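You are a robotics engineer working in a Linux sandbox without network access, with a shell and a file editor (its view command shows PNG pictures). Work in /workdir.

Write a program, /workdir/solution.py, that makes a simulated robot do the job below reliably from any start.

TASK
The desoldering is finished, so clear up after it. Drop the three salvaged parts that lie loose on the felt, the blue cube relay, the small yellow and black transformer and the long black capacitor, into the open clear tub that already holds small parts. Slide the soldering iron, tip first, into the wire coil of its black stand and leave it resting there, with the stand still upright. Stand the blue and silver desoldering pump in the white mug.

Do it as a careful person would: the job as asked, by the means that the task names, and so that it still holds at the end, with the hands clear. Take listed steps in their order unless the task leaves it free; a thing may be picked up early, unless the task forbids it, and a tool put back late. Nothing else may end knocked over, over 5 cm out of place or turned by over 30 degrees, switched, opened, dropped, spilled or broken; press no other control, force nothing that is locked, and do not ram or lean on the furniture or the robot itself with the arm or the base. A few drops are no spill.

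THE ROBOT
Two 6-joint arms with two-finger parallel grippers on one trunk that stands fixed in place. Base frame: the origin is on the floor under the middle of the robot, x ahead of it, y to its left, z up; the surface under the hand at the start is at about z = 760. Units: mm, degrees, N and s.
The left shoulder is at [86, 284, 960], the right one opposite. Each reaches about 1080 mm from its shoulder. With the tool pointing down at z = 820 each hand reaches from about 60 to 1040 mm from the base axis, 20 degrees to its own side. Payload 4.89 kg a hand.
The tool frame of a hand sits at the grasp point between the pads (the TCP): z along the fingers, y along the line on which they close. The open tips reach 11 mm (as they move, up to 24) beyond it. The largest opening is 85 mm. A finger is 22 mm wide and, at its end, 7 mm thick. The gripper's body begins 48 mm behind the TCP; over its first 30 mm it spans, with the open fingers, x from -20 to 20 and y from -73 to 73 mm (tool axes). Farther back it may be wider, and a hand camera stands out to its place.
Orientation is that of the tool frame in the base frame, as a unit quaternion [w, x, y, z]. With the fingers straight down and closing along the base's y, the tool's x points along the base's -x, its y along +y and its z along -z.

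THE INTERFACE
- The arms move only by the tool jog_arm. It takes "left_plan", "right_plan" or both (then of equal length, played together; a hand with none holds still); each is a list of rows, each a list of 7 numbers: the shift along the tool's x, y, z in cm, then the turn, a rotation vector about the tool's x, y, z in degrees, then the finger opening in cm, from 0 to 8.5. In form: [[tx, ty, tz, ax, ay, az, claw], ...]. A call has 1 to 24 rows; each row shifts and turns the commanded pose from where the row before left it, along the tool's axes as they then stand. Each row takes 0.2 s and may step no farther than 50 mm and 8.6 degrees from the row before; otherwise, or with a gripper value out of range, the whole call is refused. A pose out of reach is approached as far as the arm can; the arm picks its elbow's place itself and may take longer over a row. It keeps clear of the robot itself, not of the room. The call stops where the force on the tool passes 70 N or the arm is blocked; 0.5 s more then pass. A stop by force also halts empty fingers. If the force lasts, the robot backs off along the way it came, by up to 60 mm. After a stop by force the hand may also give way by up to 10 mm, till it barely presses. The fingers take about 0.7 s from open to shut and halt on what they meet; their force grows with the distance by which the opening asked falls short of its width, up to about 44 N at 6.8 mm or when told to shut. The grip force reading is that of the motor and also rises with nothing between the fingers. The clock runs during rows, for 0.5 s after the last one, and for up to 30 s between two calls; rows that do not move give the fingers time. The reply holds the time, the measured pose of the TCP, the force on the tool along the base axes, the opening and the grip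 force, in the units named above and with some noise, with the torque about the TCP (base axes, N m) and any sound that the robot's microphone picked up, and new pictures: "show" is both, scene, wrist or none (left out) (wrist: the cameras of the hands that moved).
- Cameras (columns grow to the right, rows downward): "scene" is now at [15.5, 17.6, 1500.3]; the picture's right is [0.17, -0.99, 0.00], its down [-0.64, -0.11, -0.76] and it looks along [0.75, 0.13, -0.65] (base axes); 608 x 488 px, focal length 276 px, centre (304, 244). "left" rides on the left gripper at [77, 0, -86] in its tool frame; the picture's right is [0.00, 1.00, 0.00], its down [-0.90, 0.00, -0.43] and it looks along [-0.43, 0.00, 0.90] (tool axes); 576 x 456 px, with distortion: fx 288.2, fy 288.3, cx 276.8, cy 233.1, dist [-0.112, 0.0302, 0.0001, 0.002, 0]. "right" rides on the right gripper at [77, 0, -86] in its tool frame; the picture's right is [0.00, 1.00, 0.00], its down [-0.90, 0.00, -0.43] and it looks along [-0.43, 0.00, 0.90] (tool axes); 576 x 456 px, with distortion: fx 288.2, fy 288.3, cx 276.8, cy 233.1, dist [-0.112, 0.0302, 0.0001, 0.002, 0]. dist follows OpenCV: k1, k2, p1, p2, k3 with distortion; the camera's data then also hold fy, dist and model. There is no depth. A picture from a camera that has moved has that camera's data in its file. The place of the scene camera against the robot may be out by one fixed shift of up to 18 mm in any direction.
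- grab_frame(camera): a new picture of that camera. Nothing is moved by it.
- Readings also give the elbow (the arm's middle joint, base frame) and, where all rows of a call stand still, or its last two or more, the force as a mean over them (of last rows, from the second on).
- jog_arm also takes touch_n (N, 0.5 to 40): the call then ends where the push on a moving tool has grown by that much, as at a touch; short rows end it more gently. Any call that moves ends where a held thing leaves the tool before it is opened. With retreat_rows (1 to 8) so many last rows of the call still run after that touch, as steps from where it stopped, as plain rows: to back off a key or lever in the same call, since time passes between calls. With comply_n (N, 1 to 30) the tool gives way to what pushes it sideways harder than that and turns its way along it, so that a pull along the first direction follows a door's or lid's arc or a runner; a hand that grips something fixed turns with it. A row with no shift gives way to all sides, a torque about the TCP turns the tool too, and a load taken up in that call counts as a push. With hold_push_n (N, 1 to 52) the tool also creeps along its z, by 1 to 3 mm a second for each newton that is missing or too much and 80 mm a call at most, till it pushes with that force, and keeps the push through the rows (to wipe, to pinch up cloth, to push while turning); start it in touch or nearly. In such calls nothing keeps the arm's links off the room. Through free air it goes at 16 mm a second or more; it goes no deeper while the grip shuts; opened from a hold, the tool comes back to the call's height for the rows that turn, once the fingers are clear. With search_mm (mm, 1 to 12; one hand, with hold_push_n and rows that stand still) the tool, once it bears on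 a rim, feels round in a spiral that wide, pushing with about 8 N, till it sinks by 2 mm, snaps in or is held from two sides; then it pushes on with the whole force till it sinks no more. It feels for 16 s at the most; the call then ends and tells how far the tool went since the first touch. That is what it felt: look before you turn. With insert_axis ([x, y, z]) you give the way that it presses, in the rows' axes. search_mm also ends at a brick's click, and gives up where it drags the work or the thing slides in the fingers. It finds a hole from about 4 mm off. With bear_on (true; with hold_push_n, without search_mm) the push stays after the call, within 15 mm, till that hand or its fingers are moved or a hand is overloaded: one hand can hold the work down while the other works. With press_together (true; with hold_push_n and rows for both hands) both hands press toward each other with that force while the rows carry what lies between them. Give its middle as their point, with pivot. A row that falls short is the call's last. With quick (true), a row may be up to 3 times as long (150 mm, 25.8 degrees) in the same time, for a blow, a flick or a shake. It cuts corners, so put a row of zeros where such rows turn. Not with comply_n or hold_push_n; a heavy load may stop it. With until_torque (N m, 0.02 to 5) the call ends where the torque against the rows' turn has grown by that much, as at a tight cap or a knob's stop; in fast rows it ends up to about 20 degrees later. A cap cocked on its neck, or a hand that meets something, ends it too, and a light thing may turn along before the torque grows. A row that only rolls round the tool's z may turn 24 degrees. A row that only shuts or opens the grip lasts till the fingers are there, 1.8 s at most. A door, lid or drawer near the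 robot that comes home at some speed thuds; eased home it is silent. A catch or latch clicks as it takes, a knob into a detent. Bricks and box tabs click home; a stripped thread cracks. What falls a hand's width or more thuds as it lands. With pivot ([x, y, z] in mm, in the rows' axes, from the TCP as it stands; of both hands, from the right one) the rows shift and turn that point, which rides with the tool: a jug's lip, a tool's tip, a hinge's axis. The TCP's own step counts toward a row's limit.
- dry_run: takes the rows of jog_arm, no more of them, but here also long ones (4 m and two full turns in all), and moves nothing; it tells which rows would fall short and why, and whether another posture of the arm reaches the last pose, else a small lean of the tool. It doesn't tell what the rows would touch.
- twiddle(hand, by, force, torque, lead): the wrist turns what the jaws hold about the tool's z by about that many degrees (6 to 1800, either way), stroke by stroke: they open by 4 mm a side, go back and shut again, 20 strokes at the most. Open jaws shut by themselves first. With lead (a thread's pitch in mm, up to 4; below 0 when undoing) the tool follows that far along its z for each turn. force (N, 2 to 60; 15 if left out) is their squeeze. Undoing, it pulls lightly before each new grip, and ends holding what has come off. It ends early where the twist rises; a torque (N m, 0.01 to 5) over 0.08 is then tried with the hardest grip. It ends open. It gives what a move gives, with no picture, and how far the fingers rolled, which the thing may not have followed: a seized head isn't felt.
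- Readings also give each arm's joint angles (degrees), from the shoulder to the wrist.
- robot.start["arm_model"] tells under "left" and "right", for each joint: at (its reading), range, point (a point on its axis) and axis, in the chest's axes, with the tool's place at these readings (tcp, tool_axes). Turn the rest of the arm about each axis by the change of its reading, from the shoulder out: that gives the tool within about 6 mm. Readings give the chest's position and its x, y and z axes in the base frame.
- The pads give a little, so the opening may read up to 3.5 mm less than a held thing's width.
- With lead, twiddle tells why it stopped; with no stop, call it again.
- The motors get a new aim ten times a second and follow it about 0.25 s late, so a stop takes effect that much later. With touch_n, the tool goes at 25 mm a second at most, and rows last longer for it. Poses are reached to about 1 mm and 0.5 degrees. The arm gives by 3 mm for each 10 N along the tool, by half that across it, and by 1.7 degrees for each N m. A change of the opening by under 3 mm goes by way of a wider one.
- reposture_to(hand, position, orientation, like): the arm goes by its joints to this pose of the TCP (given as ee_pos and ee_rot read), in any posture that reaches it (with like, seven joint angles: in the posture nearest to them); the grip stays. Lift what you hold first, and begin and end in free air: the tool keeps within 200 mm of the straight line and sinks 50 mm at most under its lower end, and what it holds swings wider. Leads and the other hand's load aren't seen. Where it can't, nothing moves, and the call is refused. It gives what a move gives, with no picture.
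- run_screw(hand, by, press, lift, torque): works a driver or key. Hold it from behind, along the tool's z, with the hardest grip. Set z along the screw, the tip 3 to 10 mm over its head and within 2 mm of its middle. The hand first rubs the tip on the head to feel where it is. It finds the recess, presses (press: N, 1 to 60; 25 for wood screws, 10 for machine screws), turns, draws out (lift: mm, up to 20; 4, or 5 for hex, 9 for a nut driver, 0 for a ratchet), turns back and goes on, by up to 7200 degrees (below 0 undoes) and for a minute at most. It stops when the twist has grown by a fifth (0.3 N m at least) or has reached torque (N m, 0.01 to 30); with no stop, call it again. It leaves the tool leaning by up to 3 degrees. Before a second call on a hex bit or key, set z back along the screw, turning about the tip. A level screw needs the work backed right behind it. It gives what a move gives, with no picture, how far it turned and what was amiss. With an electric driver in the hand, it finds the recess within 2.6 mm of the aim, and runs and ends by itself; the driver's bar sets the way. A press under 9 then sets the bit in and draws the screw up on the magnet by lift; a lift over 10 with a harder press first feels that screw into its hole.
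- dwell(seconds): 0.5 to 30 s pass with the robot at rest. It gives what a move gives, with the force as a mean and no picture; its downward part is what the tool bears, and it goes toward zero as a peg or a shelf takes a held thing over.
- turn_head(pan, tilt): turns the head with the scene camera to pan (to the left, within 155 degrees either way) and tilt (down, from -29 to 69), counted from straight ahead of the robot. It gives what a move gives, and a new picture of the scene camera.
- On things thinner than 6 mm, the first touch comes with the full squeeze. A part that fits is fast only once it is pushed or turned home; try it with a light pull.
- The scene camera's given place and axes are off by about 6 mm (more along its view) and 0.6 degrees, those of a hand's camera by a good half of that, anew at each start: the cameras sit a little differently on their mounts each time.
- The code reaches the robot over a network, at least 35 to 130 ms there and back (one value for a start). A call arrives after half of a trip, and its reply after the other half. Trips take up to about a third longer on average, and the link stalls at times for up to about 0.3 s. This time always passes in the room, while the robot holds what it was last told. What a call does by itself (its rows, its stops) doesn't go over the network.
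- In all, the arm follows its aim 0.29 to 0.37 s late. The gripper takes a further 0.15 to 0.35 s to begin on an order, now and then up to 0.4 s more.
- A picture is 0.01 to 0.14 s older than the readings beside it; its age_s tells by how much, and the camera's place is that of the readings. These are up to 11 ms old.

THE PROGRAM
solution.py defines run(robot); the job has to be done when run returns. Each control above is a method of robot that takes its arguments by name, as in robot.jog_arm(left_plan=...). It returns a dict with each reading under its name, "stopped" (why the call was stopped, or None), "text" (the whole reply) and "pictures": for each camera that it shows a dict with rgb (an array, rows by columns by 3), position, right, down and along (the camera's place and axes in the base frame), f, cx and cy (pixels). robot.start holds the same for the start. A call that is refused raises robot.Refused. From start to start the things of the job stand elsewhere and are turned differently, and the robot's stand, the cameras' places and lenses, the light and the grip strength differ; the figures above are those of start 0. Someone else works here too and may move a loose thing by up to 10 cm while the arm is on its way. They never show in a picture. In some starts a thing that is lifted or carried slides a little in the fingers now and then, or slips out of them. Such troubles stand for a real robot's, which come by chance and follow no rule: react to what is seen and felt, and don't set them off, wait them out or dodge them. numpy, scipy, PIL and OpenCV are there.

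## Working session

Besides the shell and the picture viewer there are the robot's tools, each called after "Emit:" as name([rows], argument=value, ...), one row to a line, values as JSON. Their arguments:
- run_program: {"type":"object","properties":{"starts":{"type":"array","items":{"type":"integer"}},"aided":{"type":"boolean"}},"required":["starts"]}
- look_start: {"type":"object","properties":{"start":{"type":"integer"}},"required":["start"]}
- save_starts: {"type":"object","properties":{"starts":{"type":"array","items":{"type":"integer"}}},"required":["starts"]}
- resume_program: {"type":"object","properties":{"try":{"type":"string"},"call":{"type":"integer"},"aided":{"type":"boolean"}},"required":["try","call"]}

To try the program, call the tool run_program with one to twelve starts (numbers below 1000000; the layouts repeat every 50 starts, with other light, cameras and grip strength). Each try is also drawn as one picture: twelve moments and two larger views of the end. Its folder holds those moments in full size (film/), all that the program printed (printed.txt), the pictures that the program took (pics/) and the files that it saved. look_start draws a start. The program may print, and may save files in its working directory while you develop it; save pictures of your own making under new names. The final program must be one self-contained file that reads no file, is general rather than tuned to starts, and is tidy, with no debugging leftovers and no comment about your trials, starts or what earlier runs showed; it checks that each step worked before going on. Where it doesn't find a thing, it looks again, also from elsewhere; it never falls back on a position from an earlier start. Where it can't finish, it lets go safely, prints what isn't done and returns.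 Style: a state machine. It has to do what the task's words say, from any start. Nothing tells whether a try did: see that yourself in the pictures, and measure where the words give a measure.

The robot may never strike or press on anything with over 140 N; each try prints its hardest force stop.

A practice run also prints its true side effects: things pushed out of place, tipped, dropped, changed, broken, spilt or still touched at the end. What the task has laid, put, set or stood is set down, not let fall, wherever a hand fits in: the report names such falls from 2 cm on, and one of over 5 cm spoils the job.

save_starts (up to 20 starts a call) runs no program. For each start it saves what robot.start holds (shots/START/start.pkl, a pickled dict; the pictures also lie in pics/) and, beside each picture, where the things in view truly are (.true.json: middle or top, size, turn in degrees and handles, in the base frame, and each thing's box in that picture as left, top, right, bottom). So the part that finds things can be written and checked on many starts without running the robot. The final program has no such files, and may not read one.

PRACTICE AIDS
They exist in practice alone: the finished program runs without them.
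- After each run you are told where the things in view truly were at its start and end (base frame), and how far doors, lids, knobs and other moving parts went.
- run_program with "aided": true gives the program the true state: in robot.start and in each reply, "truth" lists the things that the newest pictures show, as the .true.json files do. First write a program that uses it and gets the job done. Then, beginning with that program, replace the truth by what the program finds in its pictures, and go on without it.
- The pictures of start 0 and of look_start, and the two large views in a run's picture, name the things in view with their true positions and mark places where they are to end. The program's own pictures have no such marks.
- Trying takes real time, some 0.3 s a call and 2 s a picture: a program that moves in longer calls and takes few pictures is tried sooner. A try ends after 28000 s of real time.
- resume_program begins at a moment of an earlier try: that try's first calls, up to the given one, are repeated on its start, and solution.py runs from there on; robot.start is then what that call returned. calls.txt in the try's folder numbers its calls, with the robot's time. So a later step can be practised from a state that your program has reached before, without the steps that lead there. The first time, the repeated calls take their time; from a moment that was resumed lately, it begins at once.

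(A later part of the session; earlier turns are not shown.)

Emit:
run_program(starts=[250,270,252,258,269,253,255], aided=true)

```text
start 250: the program ran to its end; ended at 604 s after 272 calls; force stops 0; side effects: none; picture: runs/047_start250/film.png
truly, at the start (base frame, mm): small yellow transformer middle [620.0, 230.0, 768.0], turned -90.0 degrees; clear parts tub middle [710.0, 212.0, 788.0], turned -28.0 degrees; blue relay middle [558.0, 350.0, 767.0], turned 83.0 degrees; long black capacitor middle [520.0, 220.0, 766.0], turned -90.0 degrees; soldering iron middle [612.0, -232.0, 771.0], turned 0.0 degrees; iron stand coil top [746.0, 23.0, 803.0], turned -117.0 degrees; blue desoldering pump middle [579.0, 121.0, 770.0], turned -1.0 degrees; mug middle [926.0, 190.0, 807.0], turned -136.0 degrees; soldering iron stand middle [749.0, 8.0, 818.0], turned -117.0 degrees; soldering iron heat dial middle [669.0, -232.0, 780.0], turned to 150.0 degrees (shut 0.0, open 250.0); black speaker cabinet middle [661.0, 577.0, 945.0], turned -90.0 degrees; brass wool middle [765.0, -150.0, 781.0], slid to -0.0 (shut 0.0, open 14.0); brass wool tip cleaner middle [765.0, -150.0, 775.0], turned -90.0 degrees; rosin lump middle [618.0, 350.0, 764.0], turned -90.0 degrees; desoldering pump release button middle [574.0, 121.0, 784.0], slid to -0.0 (shut 0.0, open 3.0); desoldering pump plunger middle [615.0, 120.0, 774.0], slid to 45.0 (shut 0.0, open 48.0)
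truly, at the end (base frame, mm): small yellow transformer middle [698.0, 213.0, 770.0], turned 163.0 degrees; clear parts tub middle [710.0, 212.0, 788.0], turned -28.0 degrees; blue relay middle [732.0, 215.0, 785.0], turned 91.0 degrees; long black capacitor middle [708.0, 198.0, 776.0], turned 21.0 degrees; soldering iron middle [814.0, -11.0, 894.0], turned -27.0 degrees; iron stand coil top [746.0, 23.0, 803.0], turned -117.0 degrees; blue desoldering pump middle [963.0, 208.0, 856.0], turned 22.0 degrees; mug middle [926.0, 190.0, 807.0], turned -136.0 degrees; soldering iron stand middle [750.0, 8.0, 818.0], turned -117.0 degrees; black speaker cabinet middle [661.0, 577.0, 945.0], turned -90.0 degrees; penlight battery middle [500.0, -420.0, 767.0], turned -90.0 degrees; penlight battery middle [540.0, -420.0, 767.0], turned -82.0 degrees
truly, parts that move: soldering iron heat dial turns from 0 (shut) to 250 (open) degrees: 150 at the start, 150 to 150 on the way, 150 at the end; brass wool slides from 0 (shut) to 14 (open) mm: -0 at the start, -0 to -0 on the way, -0 at the end; desoldering pump release button slides from 0 (shut) to 3 (open) mm: -0 at the start, -0 to -0 on the way, -0 at the end; desoldering pump plunger slides from 0 (shut) to 48 (open) mm: 45 at the start, 45 to 45 on the way, 45 at the end; tweezers leg turns from 0 (shut) to 5 (open) degrees: -0 at the start, -0 to -0 on the way, -0 at the end; left bench drawer slides from 0 (shut) to 320 (open) mm: 92 at the start, 92 to 92 on the way, 92 at the end

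start 270: the program ran to its end; ended at 766 s after 318 calls; force stops 0; side effects: none; picture: runs/047_start270/film.png
truly, at the start (base frame, mm): small yellow transformer middle [780.0, -80.0, 768.0], turned 90.0 degrees; clear parts tub middle [675.0, -160.0, 788.0], turned -135.0 degrees; blue relay middle [661.0, -253.0, 767.0], turned -54.0 degrees; long black capacitor middle [880.0, -70.0, 766.0], turned 90.0 degrees; soldering iron middle [865.0, 192.0, 771.0], turned -30.0 degrees; iron stand coil top [654.0, 127.0, 803.0], turned 63.0 degrees; blue desoldering pump middle [821.0, 29.0, 770.0], turned 179.0 degrees; mug middle [519.0, -15.0, 807.0], turned -155.0 degrees; soldering iron stand middle [651.0, 142.0, 818.0], turned 63.0 degrees; black speaker cabinet middle [739.0, -427.0, 945.0], turned 90.0 degrees; lid middle [515.0, -180.0, 812.0], turned 90.0 degrees; lidded spare tub middle [515.0, -180.0, 787.0], turned 90.0 degrees; pale yellow disc capacitor middle [663.0, -178.0, 776.0], turned -116.0 degrees; dark green capacitor middle [671.0, -191.0, 770.0], turned -135.0 degrees; dark grey inductor middle [662.0, -177.0, 769.0], turned -135.0 degrees; red film capacitor middle [647.0, -172.0, 767.0], turned -65.0 degrees
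truly, at the end (base frame, mm): small yellow transformer middle [659.0, -155.0, 770.0], turned 115.0 degrees; clear parts tub middle [675.0, -160.0, 788.0], turned -135.0 degrees; blue relay middle [683.0, -147.0, 774.0], turned 11.0 degrees; long black capacitor middle [667.0, -170.0, 784.0], turned 152.0 degrees; soldering iron middle [589.0, 155.0, 897.0], turned 156.0 degrees; iron stand coil top [656.0, 124.0, 803.0], turned 65.0 degrees; blue desoldering pump middle [528.0, 16.0, 856.0], turned 106.0 degrees; mug middle [519.0, -15.0, 807.0], turned -155.0 degrees; soldering iron stand middle [652.0, 139.0, 818.0], turned 65.0 degrees; soldering iron heat dial middle [564.0, 177.0, 944.0], turned to 150.0 degrees (shut 0.0, open 250.0); lid middle [270.0, -695.0, 970.0], turned 120.0 degrees; soldering iron cord middle [518.0, 410.0, 830.0]; blue box capacitor middle [367.0, 352.0, 770.0], turned 90.0 degrees; black relay middle [362.0, 327.0, 771.0], turned 90.0 degrees; yellow box capacitor middle [328.0, 340.0, 770.0], turned 90.0 degrees; yellow taped choke middle [334.0, 310.0, 770.0], turned 90.0 degrees
truly, parts that move: tweezers leg turns from 0 (shut) to 5 (open) degrees: -0 at the start, -0 to -0 on the way, -0 at the end; desoldering pump plunger slides from 0 (shut) to 48 (open) mm: 45 at the start, 45 to 45 on the way, 45 at the end; brass wool slides from 0 (shut) to 14 (open) mm: -0 at the start, -0 to -0 on the way, -0 at the end; soldering iron heat dial turns from 0 (shut) to 250 (open) degrees: 150 at the start, 150 to 150 on the way, 150 at the end; desoldering pump release button slides from 0 (shut) to 3 (open) mm: -0 at the start, -0 to -0 on the way, -0 at the end; left bench drawer slides from 0 (shut) to 320 (open) mm: 92 at the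 start, 92 to 92 on the way, 92 at the end

start 252: the program ran to its end; ended at 534 s after 221 calls; force stops 0; side effects: iron is still touched; picture: runs/047_start252/film.png
truly, at the start (base frame, mm): small yellow transformer middle [570.0, 180.0, 768.0], turned -90.0 degrees; clear parts tub middle [675.0, 311.0, 788.0], turned -131.0 degrees; blue relay middle [702.0, 114.0, 767.0], turned -38.0 degrees; long black capacitor middle [470.0, 170.0, 766.0], turned -90.0 degrees; soldering iron middle [435.0, -155.0, 771.0], turned -91.0 degrees; iron stand coil top [696.0, -27.0, 803.0], turned -117.0 degrees; blue desoldering pump middle [529.0, 71.0, 770.0], turned -1.0 degrees; mug middle [819.0, 135.0, 807.0], turned -60.0 degrees; soldering iron stand middle [699.0, -42.0, 818.0], turned -117.0 degrees; black speaker cabinet middle [611.0, 527.0, 945.0], turned -90.0 degrees; pale yellow disc capacitor middle [665.0, 292.0, 776.0], turned -112.0 degrees; rosin lump middle [568.0, 300.0, 764.0], turned -90.0 degrees; red film capacitor middle [648.0, 297.0, 767.0], turned -61.0 degrees; eight-pin chip middle [647.0, 311.0, 766.0], turned -81.0 degrees; small black capacitor middle [666.0, 330.0, 769.0], turned -136.0 degrees; dark green capacitor middle [673.0, 280.0, 770.0], turned -131.0 degrees
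truly, at the end (base frame, mm): soldering iron middle [433.0, -154.0, 880.0], turned -91.0 degrees; blue desoldering pump middle [529.0, 71.0, 770.0], turned -1.0 degrees; mug middle [819.0, 135.0, 807.0], turned -60.0 degrees; soldering iron stand middle [699.0, -42.0, 818.0], turned -117.0 degrees; soldering iron heat dial middle [432.0, -211.0, 889.0], turned to 150.0 degrees (shut 0.0, open 250.0); repair note middle [400.0, -223.0, 693.0]; soldering iron cord middle [569.0, -339.0, 788.0]; sealed fuse carton middle [412.0, -266.0, 670.0], turned -90.0 degrees; crumpled white plastic bag middle [382.0, -360.0, 706.0]; brass wool middle [715.0, -200.0, 781.0], slid to -0.0 (shut 0.0, open 14.0); left bench drawer middle [480.0, -381.0, 669.0], slid to 92.0 (shut 0.0, open 320.0); brass wool tip cleaner middle [715.0, -200.0, 775.0], turned -90.0 degrees; penlight battery middle [450.0, -470.0, 767.0], turned -90.0 degrees; penlight battery middle [490.0, -470.0, 767.0], turned -82.0 degrees; sealed heat shrink carton middle [412.0, -447.0, 670.0], turned -90.0 degrees; cartridge fuse middle [478.0, -551.0, 763.0], turned -60.0 degrees
truly, parts that move: desoldering pump release button slides from 0 (shut) to 3 (open) mm: -0 at the start, -0 to -0 on the way, -0 at the end; soldering iron heat dial turns from 0 (shut) to 250 (open) degrees: 150 at the start, 150 to 150 on the way, 150 at the end; desoldering pump plunger slides from 0 (shut) to 48 (open) mm: 45 at the start, 45 to 45 on the way, 45 at the end; brass wool slides from 0 (shut) to 14 (open) mm: -0 at the start, -0 to -0 on the way, -0 at the end; tweezers leg turns from 0 (shut) to 5 (open) degrees: -0 at the start, -0 to -0 on the way, -0 at the end; left bench drawer slides from 0 (shut) to 320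 (open) mm: 92 at the start, 92 to 92 on the way, 92 at the end
carry: the relay is not in the hand
carry: the transformer is not in the hand
carry: the capacitor is not in the hand

start 258: the program ran to its end; ended at 950 s after 417 calls; force stops 0; side effects: iron is still touched; picture: runs/047_start258/film.png
truly, at the start (base frame, mm): small yellow transformer middle [570.0, 180.0, 768.0], turned -90.0 degrees; clear parts tub middle [672.0, 308.0, 788.0], turned 34.0 degrees; blue relay middle [505.0, 320.0, 767.0], turned 58.0 degrees; long black capacitor middle [470.0, 170.0, 766.0], turned -90.0 degrees; soldering iron middle [517.0, -135.0, 771.0], turned 55.0 degrees; iron stand coil top [696.0, -27.0, 803.0], turned -117.0 degrees; blue desoldering pump middle [529.0, 71.0, 770.0], turned 0.0 degrees; mug middle [698.0, 161.0, 807.0], turned -40.0 degrees; soldering iron stand middle [699.0, -42.0, 818.0], turned -117.0 degrees; soldering iron heat dial middle [550.0, -88.0, 780.0], turned to 150.0 degrees (shut 0.0, open 250.0); desoldering pump release button middle [524.0, 71.0, 784.0], slid to -0.0 (shut 0.0, open 3.0); black speaker cabinet middle [611.0, 528.0, 945.0], turned -90.0 degrees; desoldering pump plunger middle [565.0, 71.0, 774.0], slid to 45.0 (shut 0.0, open 48.0); brass wool middle [715.0, -200.0, 781.0], slid to -0.0 (shut 0.0, open 14.0); soldering iron cord middle [563.0, -270.0, 766.0]; brass wool tip cleaner middle [715.0, -200.0, 775.0], turned -90.0 degrees
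truly, at the end (base frame, mm): clear parts tub middle [673.0, 308.0, 788.0], turned 35.0 degrees; blue relay middle [690.0, 321.0, 786.0], turned 30.0 degrees; long black capacitor middle [669.0, 302.0, 777.0], turned -24.0 degrees; soldering iron middle [516.0, -135.0, 880.0], turned 55.0 degrees; iron stand coil top [696.0, -27.0, 803.0], turned -117.0 degrees; blue desoldering pump middle [529.0, 71.0, 770.0], turned 0.0 degrees; mug middle [698.0, 161.0, 807.0], turned -40.0 degrees; soldering iron stand middle [699.0, -42.0, 818.0], turned -117.0 degrees; soldering iron heat dial middle [549.0, -88.0, 890.0], turned to 150.0 degrees (shut 0.0, open 250.0); soldering iron cord middle [564.0, -270.0, 789.0]; desoldering pump release button middle [524.0, 71.0, 784.0], slid to -0.0 (shut 0.0, open 3.0); desoldering pump plunger middle [565.0, 71.0, 774.0], slid to 45.0 (shut 0.0, open 48.0); brass wool middle [715.0, -200.0, 781.0], slid to -0.0 (shut 0.0, open 14.0); brass wool tip cleaner middle [715.0, -200.0, 775.0], turned -90.0 degrees; repair note middle [400.0, -223.0, 693.0]; sealed fuse carton middle [412.0, -266.0, 670.0], turned -90.0 degrees
truly, parts that move: soldering iron heat dial turns from 0 (shut) to 250 (open) degrees: 150 at the start, 150 to 150 on the way, 150 at the end; desoldering pump release button slides from 0 (shut) to 3 (open) mm: -0 at the start, -0 to -0 on the way, -0 at the end; desoldering pump plunger slides from 0 (shut) to 48 (open) mm: 45 at the start, 45 to 45 on the way, 45 at the end; brass wool slides from 0 (shut) to 14 (open) mm: -0 at the start, -0 to -0 on the way, -0 at the end; tweezers leg turns from 0 (shut) to 5 (open) degrees: -0 at the start, -0 to -0 on the way, -0 at the end; left bench drawer slides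 from 0 (shut) to 320 (open) mm: 92 at the start, 92 to 92 on the way, 92 at the end
carry: the relay is not in the hand
carry: the transformer is not in the hand
relocate: the transformer was not found
relocate: the transformer was not found
relocate: the transformer was not found
relocate: the transformer was not found
relocate: the transformer was not found
relocate: the transformer was not found
carry: the capacitor is not in the hand

start 269: the program ran to its end; ended at 292 s after 121 calls; force stops 0; side effects: speaker was pushed out of place; iron is still touched; picture: runs/047_start269/film.png
truly, at the start (base frame, mm): small yellow transformer middle [620.0, 230.0, 768.0], turned -90.0 degrees; clear parts tub middle [749.0, 347.0, 788.0], turned 154.0 degrees; blue relay middle [461.0, 116.0, 767.0], turned 25.0 degrees; long black capacitor middle [520.0, 220.0, 766.0], turned -90.0 degrees; soldering iron middle [663.0, -225.0, 771.0], turned -84.0 degrees; iron stand coil top [746.0, 23.0, 803.0], turned -117.0 degrees; blue desoldering pump middle [579.0, 121.0, 770.0], turned -1.0 degrees; mug middle [933.0, 169.0, 807.0], turned -164.0 degrees; soldering iron stand middle [749.0, 8.0, 818.0], turned -117.0 degrees; black speaker cabinet middle [661.0, 578.0, 945.0], turned -90.0 degrees; rosin lump middle [618.0, 350.0, 764.0], turned -90.0 degrees; pale yellow disc capacitor middle [728.0, 352.0, 776.0], turned 173.0 degrees; soldering iron heat dial middle [669.0, -282.0, 780.0], turned to 150.0 degrees (shut 0.0, open 250.0); desoldering pump release button middle [574.0, 121.0, 784.0], slid to -0.0 (shut 0.0, open 3.0); dark purple capacitor middle [744.0, 340.0, 770.0], turned -157.0 degrees; eight-pin chip middle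 [755.0, 377.0, 766.0], turned 174.0 degrees
truly, at the end (base frame, mm): small yellow transformer middle [750.0, 344.0, 771.0], turned 12.0 degrees; clear parts tub middle [749.0, 347.0, 788.0], turned 154.0 degrees; blue relay middle [728.0, 333.0, 771.0], turned -158.0 degrees; long black capacitor middle [766.0, 335.0, 775.0], turned 103.0 degrees; soldering iron middle [665.0, -225.0, 881.0], turned -85.0 degrees; iron stand coil top [746.0, 23.0, 803.0], turned -117.0 degrees; blue desoldering pump middle [579.0, 121.0, 770.0], turned -1.0 degrees; mug middle [933.0, 169.0, 807.0], turned -164.0 degrees; soldering iron stand middle [749.0, 8.0, 818.0], turned -117.0 degrees; soldering iron heat dial middle [670.0, -282.0, 890.0], turned to 150.0 degrees (shut 0.0, open 250.0); brass wool middle [765.0, -150.0, 781.0], slid to -0.0 (shut 0.0, open 14.0); brass wool tip cleaner middle [765.0, -150.0, 775.0], turned -90.0 degrees; insulating tape middle [780.0, -400.0, 769.0], turned -90.0 degrees; solder wire reel middle [852.0, -263.0, 774.0], turned -110.0 degrees; penlight battery middle [540.0, -420.0, 767.0], turned -82.0 degrees; soldering iron cord middle [515.0, -436.0, 778.0]
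truly, parts that move: soldering iron heat dial turns from 0 (shut) to 250 (open) degrees: 150 at the start, 150 to 150 on the way, 150 at the end; desoldering pump release button slides from 0 (shut) to 3 (open) mm: -0 at the start, -0 to -0 on the way, -0 at the end; brass wool slides from 0 (shut) to 14 (open) mm: -0 at the start, -0 to -0 on the way, -0 at the end; desoldering pump plunger slides from 0 (shut) to 48 (open) mm: 45 at the start, 45 to 45 on the way, 45 at the end; tweezers leg turns from 0 (shut) to 5 (open) degrees: -0 at the start, -0 to -0 on the way, -0 at the end; left bench drawer slides from 0 (shut) to 320 (open) mm: 92 at the start, 92 to 92 on the way, 92 at the end
carry: the relay is not in the hand
carry: the transformer is not in the hand
carry: the capacitor is not in the hand

start 253: the program ran to its end; ended at 718 s after 310 calls; force stops 0; side effects: none; picture: runs/047_start253/film.png
truly, at the start (base frame, mm): small yellow transformer middle [570.0, 230.0, 768.0], turned -90.0 degrees; clear parts tub middle [647.0, 263.0, 788.0], turned -175.0 degrees; blue relay middle [649.0, 341.0, 767.0], turned -120.0 degrees; long black capacitor middle [470.0, 220.0, 766.0], turned -90.0 degrees; soldering iron middle [459.0, -70.0, 771.0], turned -104.0 degrees; iron stand coil top [696.0, 23.0, 803.0], turned -117.0 degrees; blue desoldering pump middle [529.0, 121.0, 770.0], turned -1.0 degrees; mug middle [870.0, 171.0, 807.0], turned 176.0 degrees; soldering iron stand middle [699.0, 8.0, 818.0], turned -117.0 degrees; black speaker cabinet middle [611.0, 577.0, 945.0], turned -90.0 degrees; rosin lump middle [568.0, 350.0, 764.0], turned -90.0 degrees; pale yellow disc capacitor middle [626.0, 256.0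, 776.0], turned -155.0 degrees; soldering iron heat dial middle [446.0, -125.0, 780.0], turned to 150.0 degrees (shut 0.0, open 250.0); small black capacitor middle [653.0, 283.0, 769.0], turned -179.0 degrees; dark purple capacitor middle [646.0, 254.0, 770.0], turned -125.0 degrees; desoldering pump release button middle [524.0, 121.0, 784.0], slid to -0.0 (shut 0.0, open 3.0)
truly, at the end (base frame, mm): small yellow transformer middle [642.0, 275.0, 771.0], turned -146.0 degrees; clear parts tub middle [646.0, 260.0, 788.0], turned -174.0 degrees; blue relay middle [658.0, 261.0, 776.0], turned 36.0 degrees; long black capacitor middle [635.0, 243.0, 777.0], turned -11.0 degrees; soldering iron middle [762.0, -12.0, 894.0], turned -29.0 degrees; iron stand coil top [695.0, 23.0, 803.0], turned -117.0 degrees; blue desoldering pump middle [905.0, 187.0, 856.0], turned 44.0 degrees; mug middle [870.0, 171.0, 807.0], turned 176.0 degrees; soldering iron stand middle [699.0, 8.0, 818.0], turned -117.0 degrees; black speaker cabinet middle [611.0, 577.0, 945.0], turned -90.0 degrees; penlight battery middle [450.0, -420.0, 767.0], turned -90.0 degrees; penlight battery middle [490.0, -420.0, 767.0], turned -82.0 degrees; cartridge fuse middle [478.0, -501.0, 763.0], turned -60.0 degrees
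truly, parts that move: soldering iron heat dial turns from 0 (shut) to 250 (open) degrees: 150 at the start, 150 to 150 on the way, 150 at the end; desoldering pump release button slides from 0 (shut) to 3 (open) mm: -0 at the start, -0 to -0 on the way, -0 at the end; desoldering pump plunger slides from 0 (shut) to 48 (open) mm: 45 at the start, 45 to 45 on the way, 45 at the end; brass wool slides from 0 (shut) to 14 (open) mm: -0 at the start, -0 to -0 on the way, -0 at the end; tweezers leg turns from 0 (shut) to 5 (open) degrees: -0 at the start, -0 to -0 on the way, -0 at the end; left bench drawer slides from 0 (shut) to 320 (open) mm: 92 at the start, 92 to 92 on the way, 92 at the end
approach: the right hand was held back
back_out: the iron did not come to bear in the stand
back_out: the iron did not come to bear in the stand
back_out: the iron did not come to bear in the stand
back_out: the iron did not come to bear in the stand

start 255: the program ran to its end; ended at 674 s after 324 calls; force stops 0; side effects: mug tipped; mug was pushed out of place; picture: runs/047_start255/film.png
truly, at the start (base frame, mm): small yellow transformer middle [620.0, 130.0, 768.0], turned -90.0 degrees; clear parts tub middle [731.0, 116.0, 788.0], turned -176.0 degrees; blue relay middle [575.0, -35.0, 767.0], turned 74.0 degrees; long black capacitor middle [520.0, 120.0, 766.0], turned -90.0 degrees; soldering iron middle [570.0, -268.0, 771.0], turned 163.0 degrees; iron stand coil top [746.0, -77.0, 803.0], turned -117.0 degrees; blue desoldering pump middle [579.0, 21.0, 770.0], turned -1.0 degrees; mug middle [917.0, 102.0, 807.0], turned 154.0 degrees; soldering iron stand middle [749.0, -92.0, 818.0], turned -117.0 degrees; soldering iron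 heat dial middle [516.0, -251.0, 780.0], turned to 150.0 degrees (shut 0.0, open 250.0); desoldering pump release button middle [574.0, 21.0, 784.0], slid to -0.0 (shut 0.0, open 3.0); desoldering pump plunger middle [615.0, 20.0, 774.0], slid to 45.0 (shut 0.0, open 48.0); black speaker cabinet middle [661.0, 478.0, 945.0], turned -90.0 degrees; brass wool middle [765.0, -250.0, 781.0], slid to -0.0 (shut 0.0, open 14.0); brass wool tip cleaner middle [765.0, -250.0, 775.0], turned -90.0 degrees; repair note middle [450.0, -273.0, 693.0]
truly, at the end (base frame, mm): small yellow transformer middle [722.0, 135.0, 774.0], turned -56.0 degrees; clear parts tub middle [731.0, 116.0, 788.0], turned -176.0 degrees; blue relay middle [745.0, 119.0, 774.0], turned 176.0 degrees; long black capacitor middle [724.0, 96.0, 777.0], turned 163.0 degrees; soldering iron middle [813.0, -112.0, 894.0], turned -28.0 degrees; iron stand coil top [746.0, -77.0, 803.0], turned -117.0 degrees; blue desoldering pump middle [584.0, 8.0, 771.0], turned -3.0 degrees; mug middle [853.0, 71.0, 791.0], turned 108.0 degrees; soldering iron stand middle [749.0, -92.0, 818.0], turned -117.0 degrees; black speaker cabinet middle [661.0, 478.0, 945.0], turned -90.0 degrees
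truly, parts that move: soldering iron heat dial turns from 0 (shut) to 250 (open) degrees: 150 at the start, 150 to 150 on the way, 150 at the end; desoldering pump release button slides from 0 (shut) to 3 (open) mm: -0 at the start, -0 to -0 on the way, -0 at the end; desoldering pump plunger slides from 0 (shut) to 48 (open) mm: 45 at the start, 45 to 45 on the way, 45 at the end; brass wool slides from 0 (shut) to 14 (open) mm: -0 at the start, -0 to -0 on the way, -0 at the end; tweezers leg turns from 0 (shut) to 5 (open) degrees: -0 at the start, -0 to -0 on the way, -0 at the end; left bench drawer slides from 0 (shut) to 320 (open) mm: 92 at the start, 92 to 92 on the way, 92 at the end
align: the pump is not in line with the mug
align: the pump is not in line with the mug
align: the pump is not in line with the mug
align: the pump is not in line with the mug
relocate: the mug was not found
relocate: the mug was not found
relocate: the mug was not found
Not done: the desoldering pump into the mug
```

```bash
cd /workdir && ls runs | tail -20 && wc -l src/*.py && cat dev/hook.py
```

```text
045_start218
045_start228
045_start229
046_start200
046_start203
046_start208
046_start212
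046_start213
046_start214
046_start216
046_start217
046_start225
046_start227
047_start250
047_start252
047_start253
047_start255
047_start258
047_start269
047_start270
  127 src/a_base.py
  161 src/b_arm.py
  153 src/c_view.py
  342 src/d_things.py
  227 src/e_robot.py
  153 src/f_bench.py
  142 src/g_chores.py
  395 src/h_job.py
 1700 total
import os
_S=int(os.getcwd().split('start')[-1]); _C=collections.Counter()
def _patch(cls,name):
    def deco(f):
        old=getattr(cls,name)
        @functools.wraps(old)
        def g(s,*a,**k): return f(old,s,*a,**k)
        setattr(cls,name,g)
    return deco
if _S in (250,270):
    @_patch(Bench,'survey')
    def _(old,s):
        old(s)
        for m in (RELAY,CAPACITOR,MUG): s.sure.discard(m); del s.places[m]; s.body.room.take(m) if m is not MUG else None
    @_patch(Job,'hoist')
    def _(old,s): return old(s)
    @_patch(Job,'inspect')
    def _(old,s):
        V=s.bench.sweep(); _p('SWEEP',len(V))
        for m in PARTS: m.find(V,BENCH,lambda T:s.bench.vacant(m,T))
        return old(s)
if _S in (252,258,269):
    @_patch(Job,'carry')
    def _(old,s):
        c=s.chore
        if c.target is TUB and not _C[c]:
            _C[c]=1; h=s.hand; T=s.body.tool(h); d=s.bench.places[TUB][:3,3]-T[:3,3]; d[2]=0; n=np.linalg.norm(d)
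            s.body.slide(h,shift(z=50)@T); s.body.slide(h,shift(*d/n*(n-{252:66,258:85,269:40}[_S]))@s.body.tool(h)); _p('DROP',s.body.tool(h)[:3,3])
            s.body.set_claw(h,26); s.body.set_claw(h,0); s.check_hold()
        return old(s)
    @_patch(Job,'hoist')
    def _(old,s): raise _Stop
if _S==253:
    @_patch(Body,'hindered')
    def _(old,s,h):
        if _J.get('state')=='approach' and job.chore.thing is CAPACITOR and _C['h']<2: _C['h']+=1; _p('FAKE SNAG',s.tool(h)[:3,3]); return True
        return old(s,h)
    @_patch(Body,'retrace')
    def _(old,s,h,q): old(s,h,q); _p('RETRACED',s.tool(h)[:3,3],s.arms[h].forward(q[:1])[0][0,:3,3])
    @_patch(Job,'work_in')
    def _(old,s):
        _C['w']+=1
        return s.back_out if _C['w']<5 else old(s)
if _S==255:
    @_patch(Job,'line_up')
    def _(old,s,stop): return False if s.chore.thing is PUMP else old(s,stop)
```

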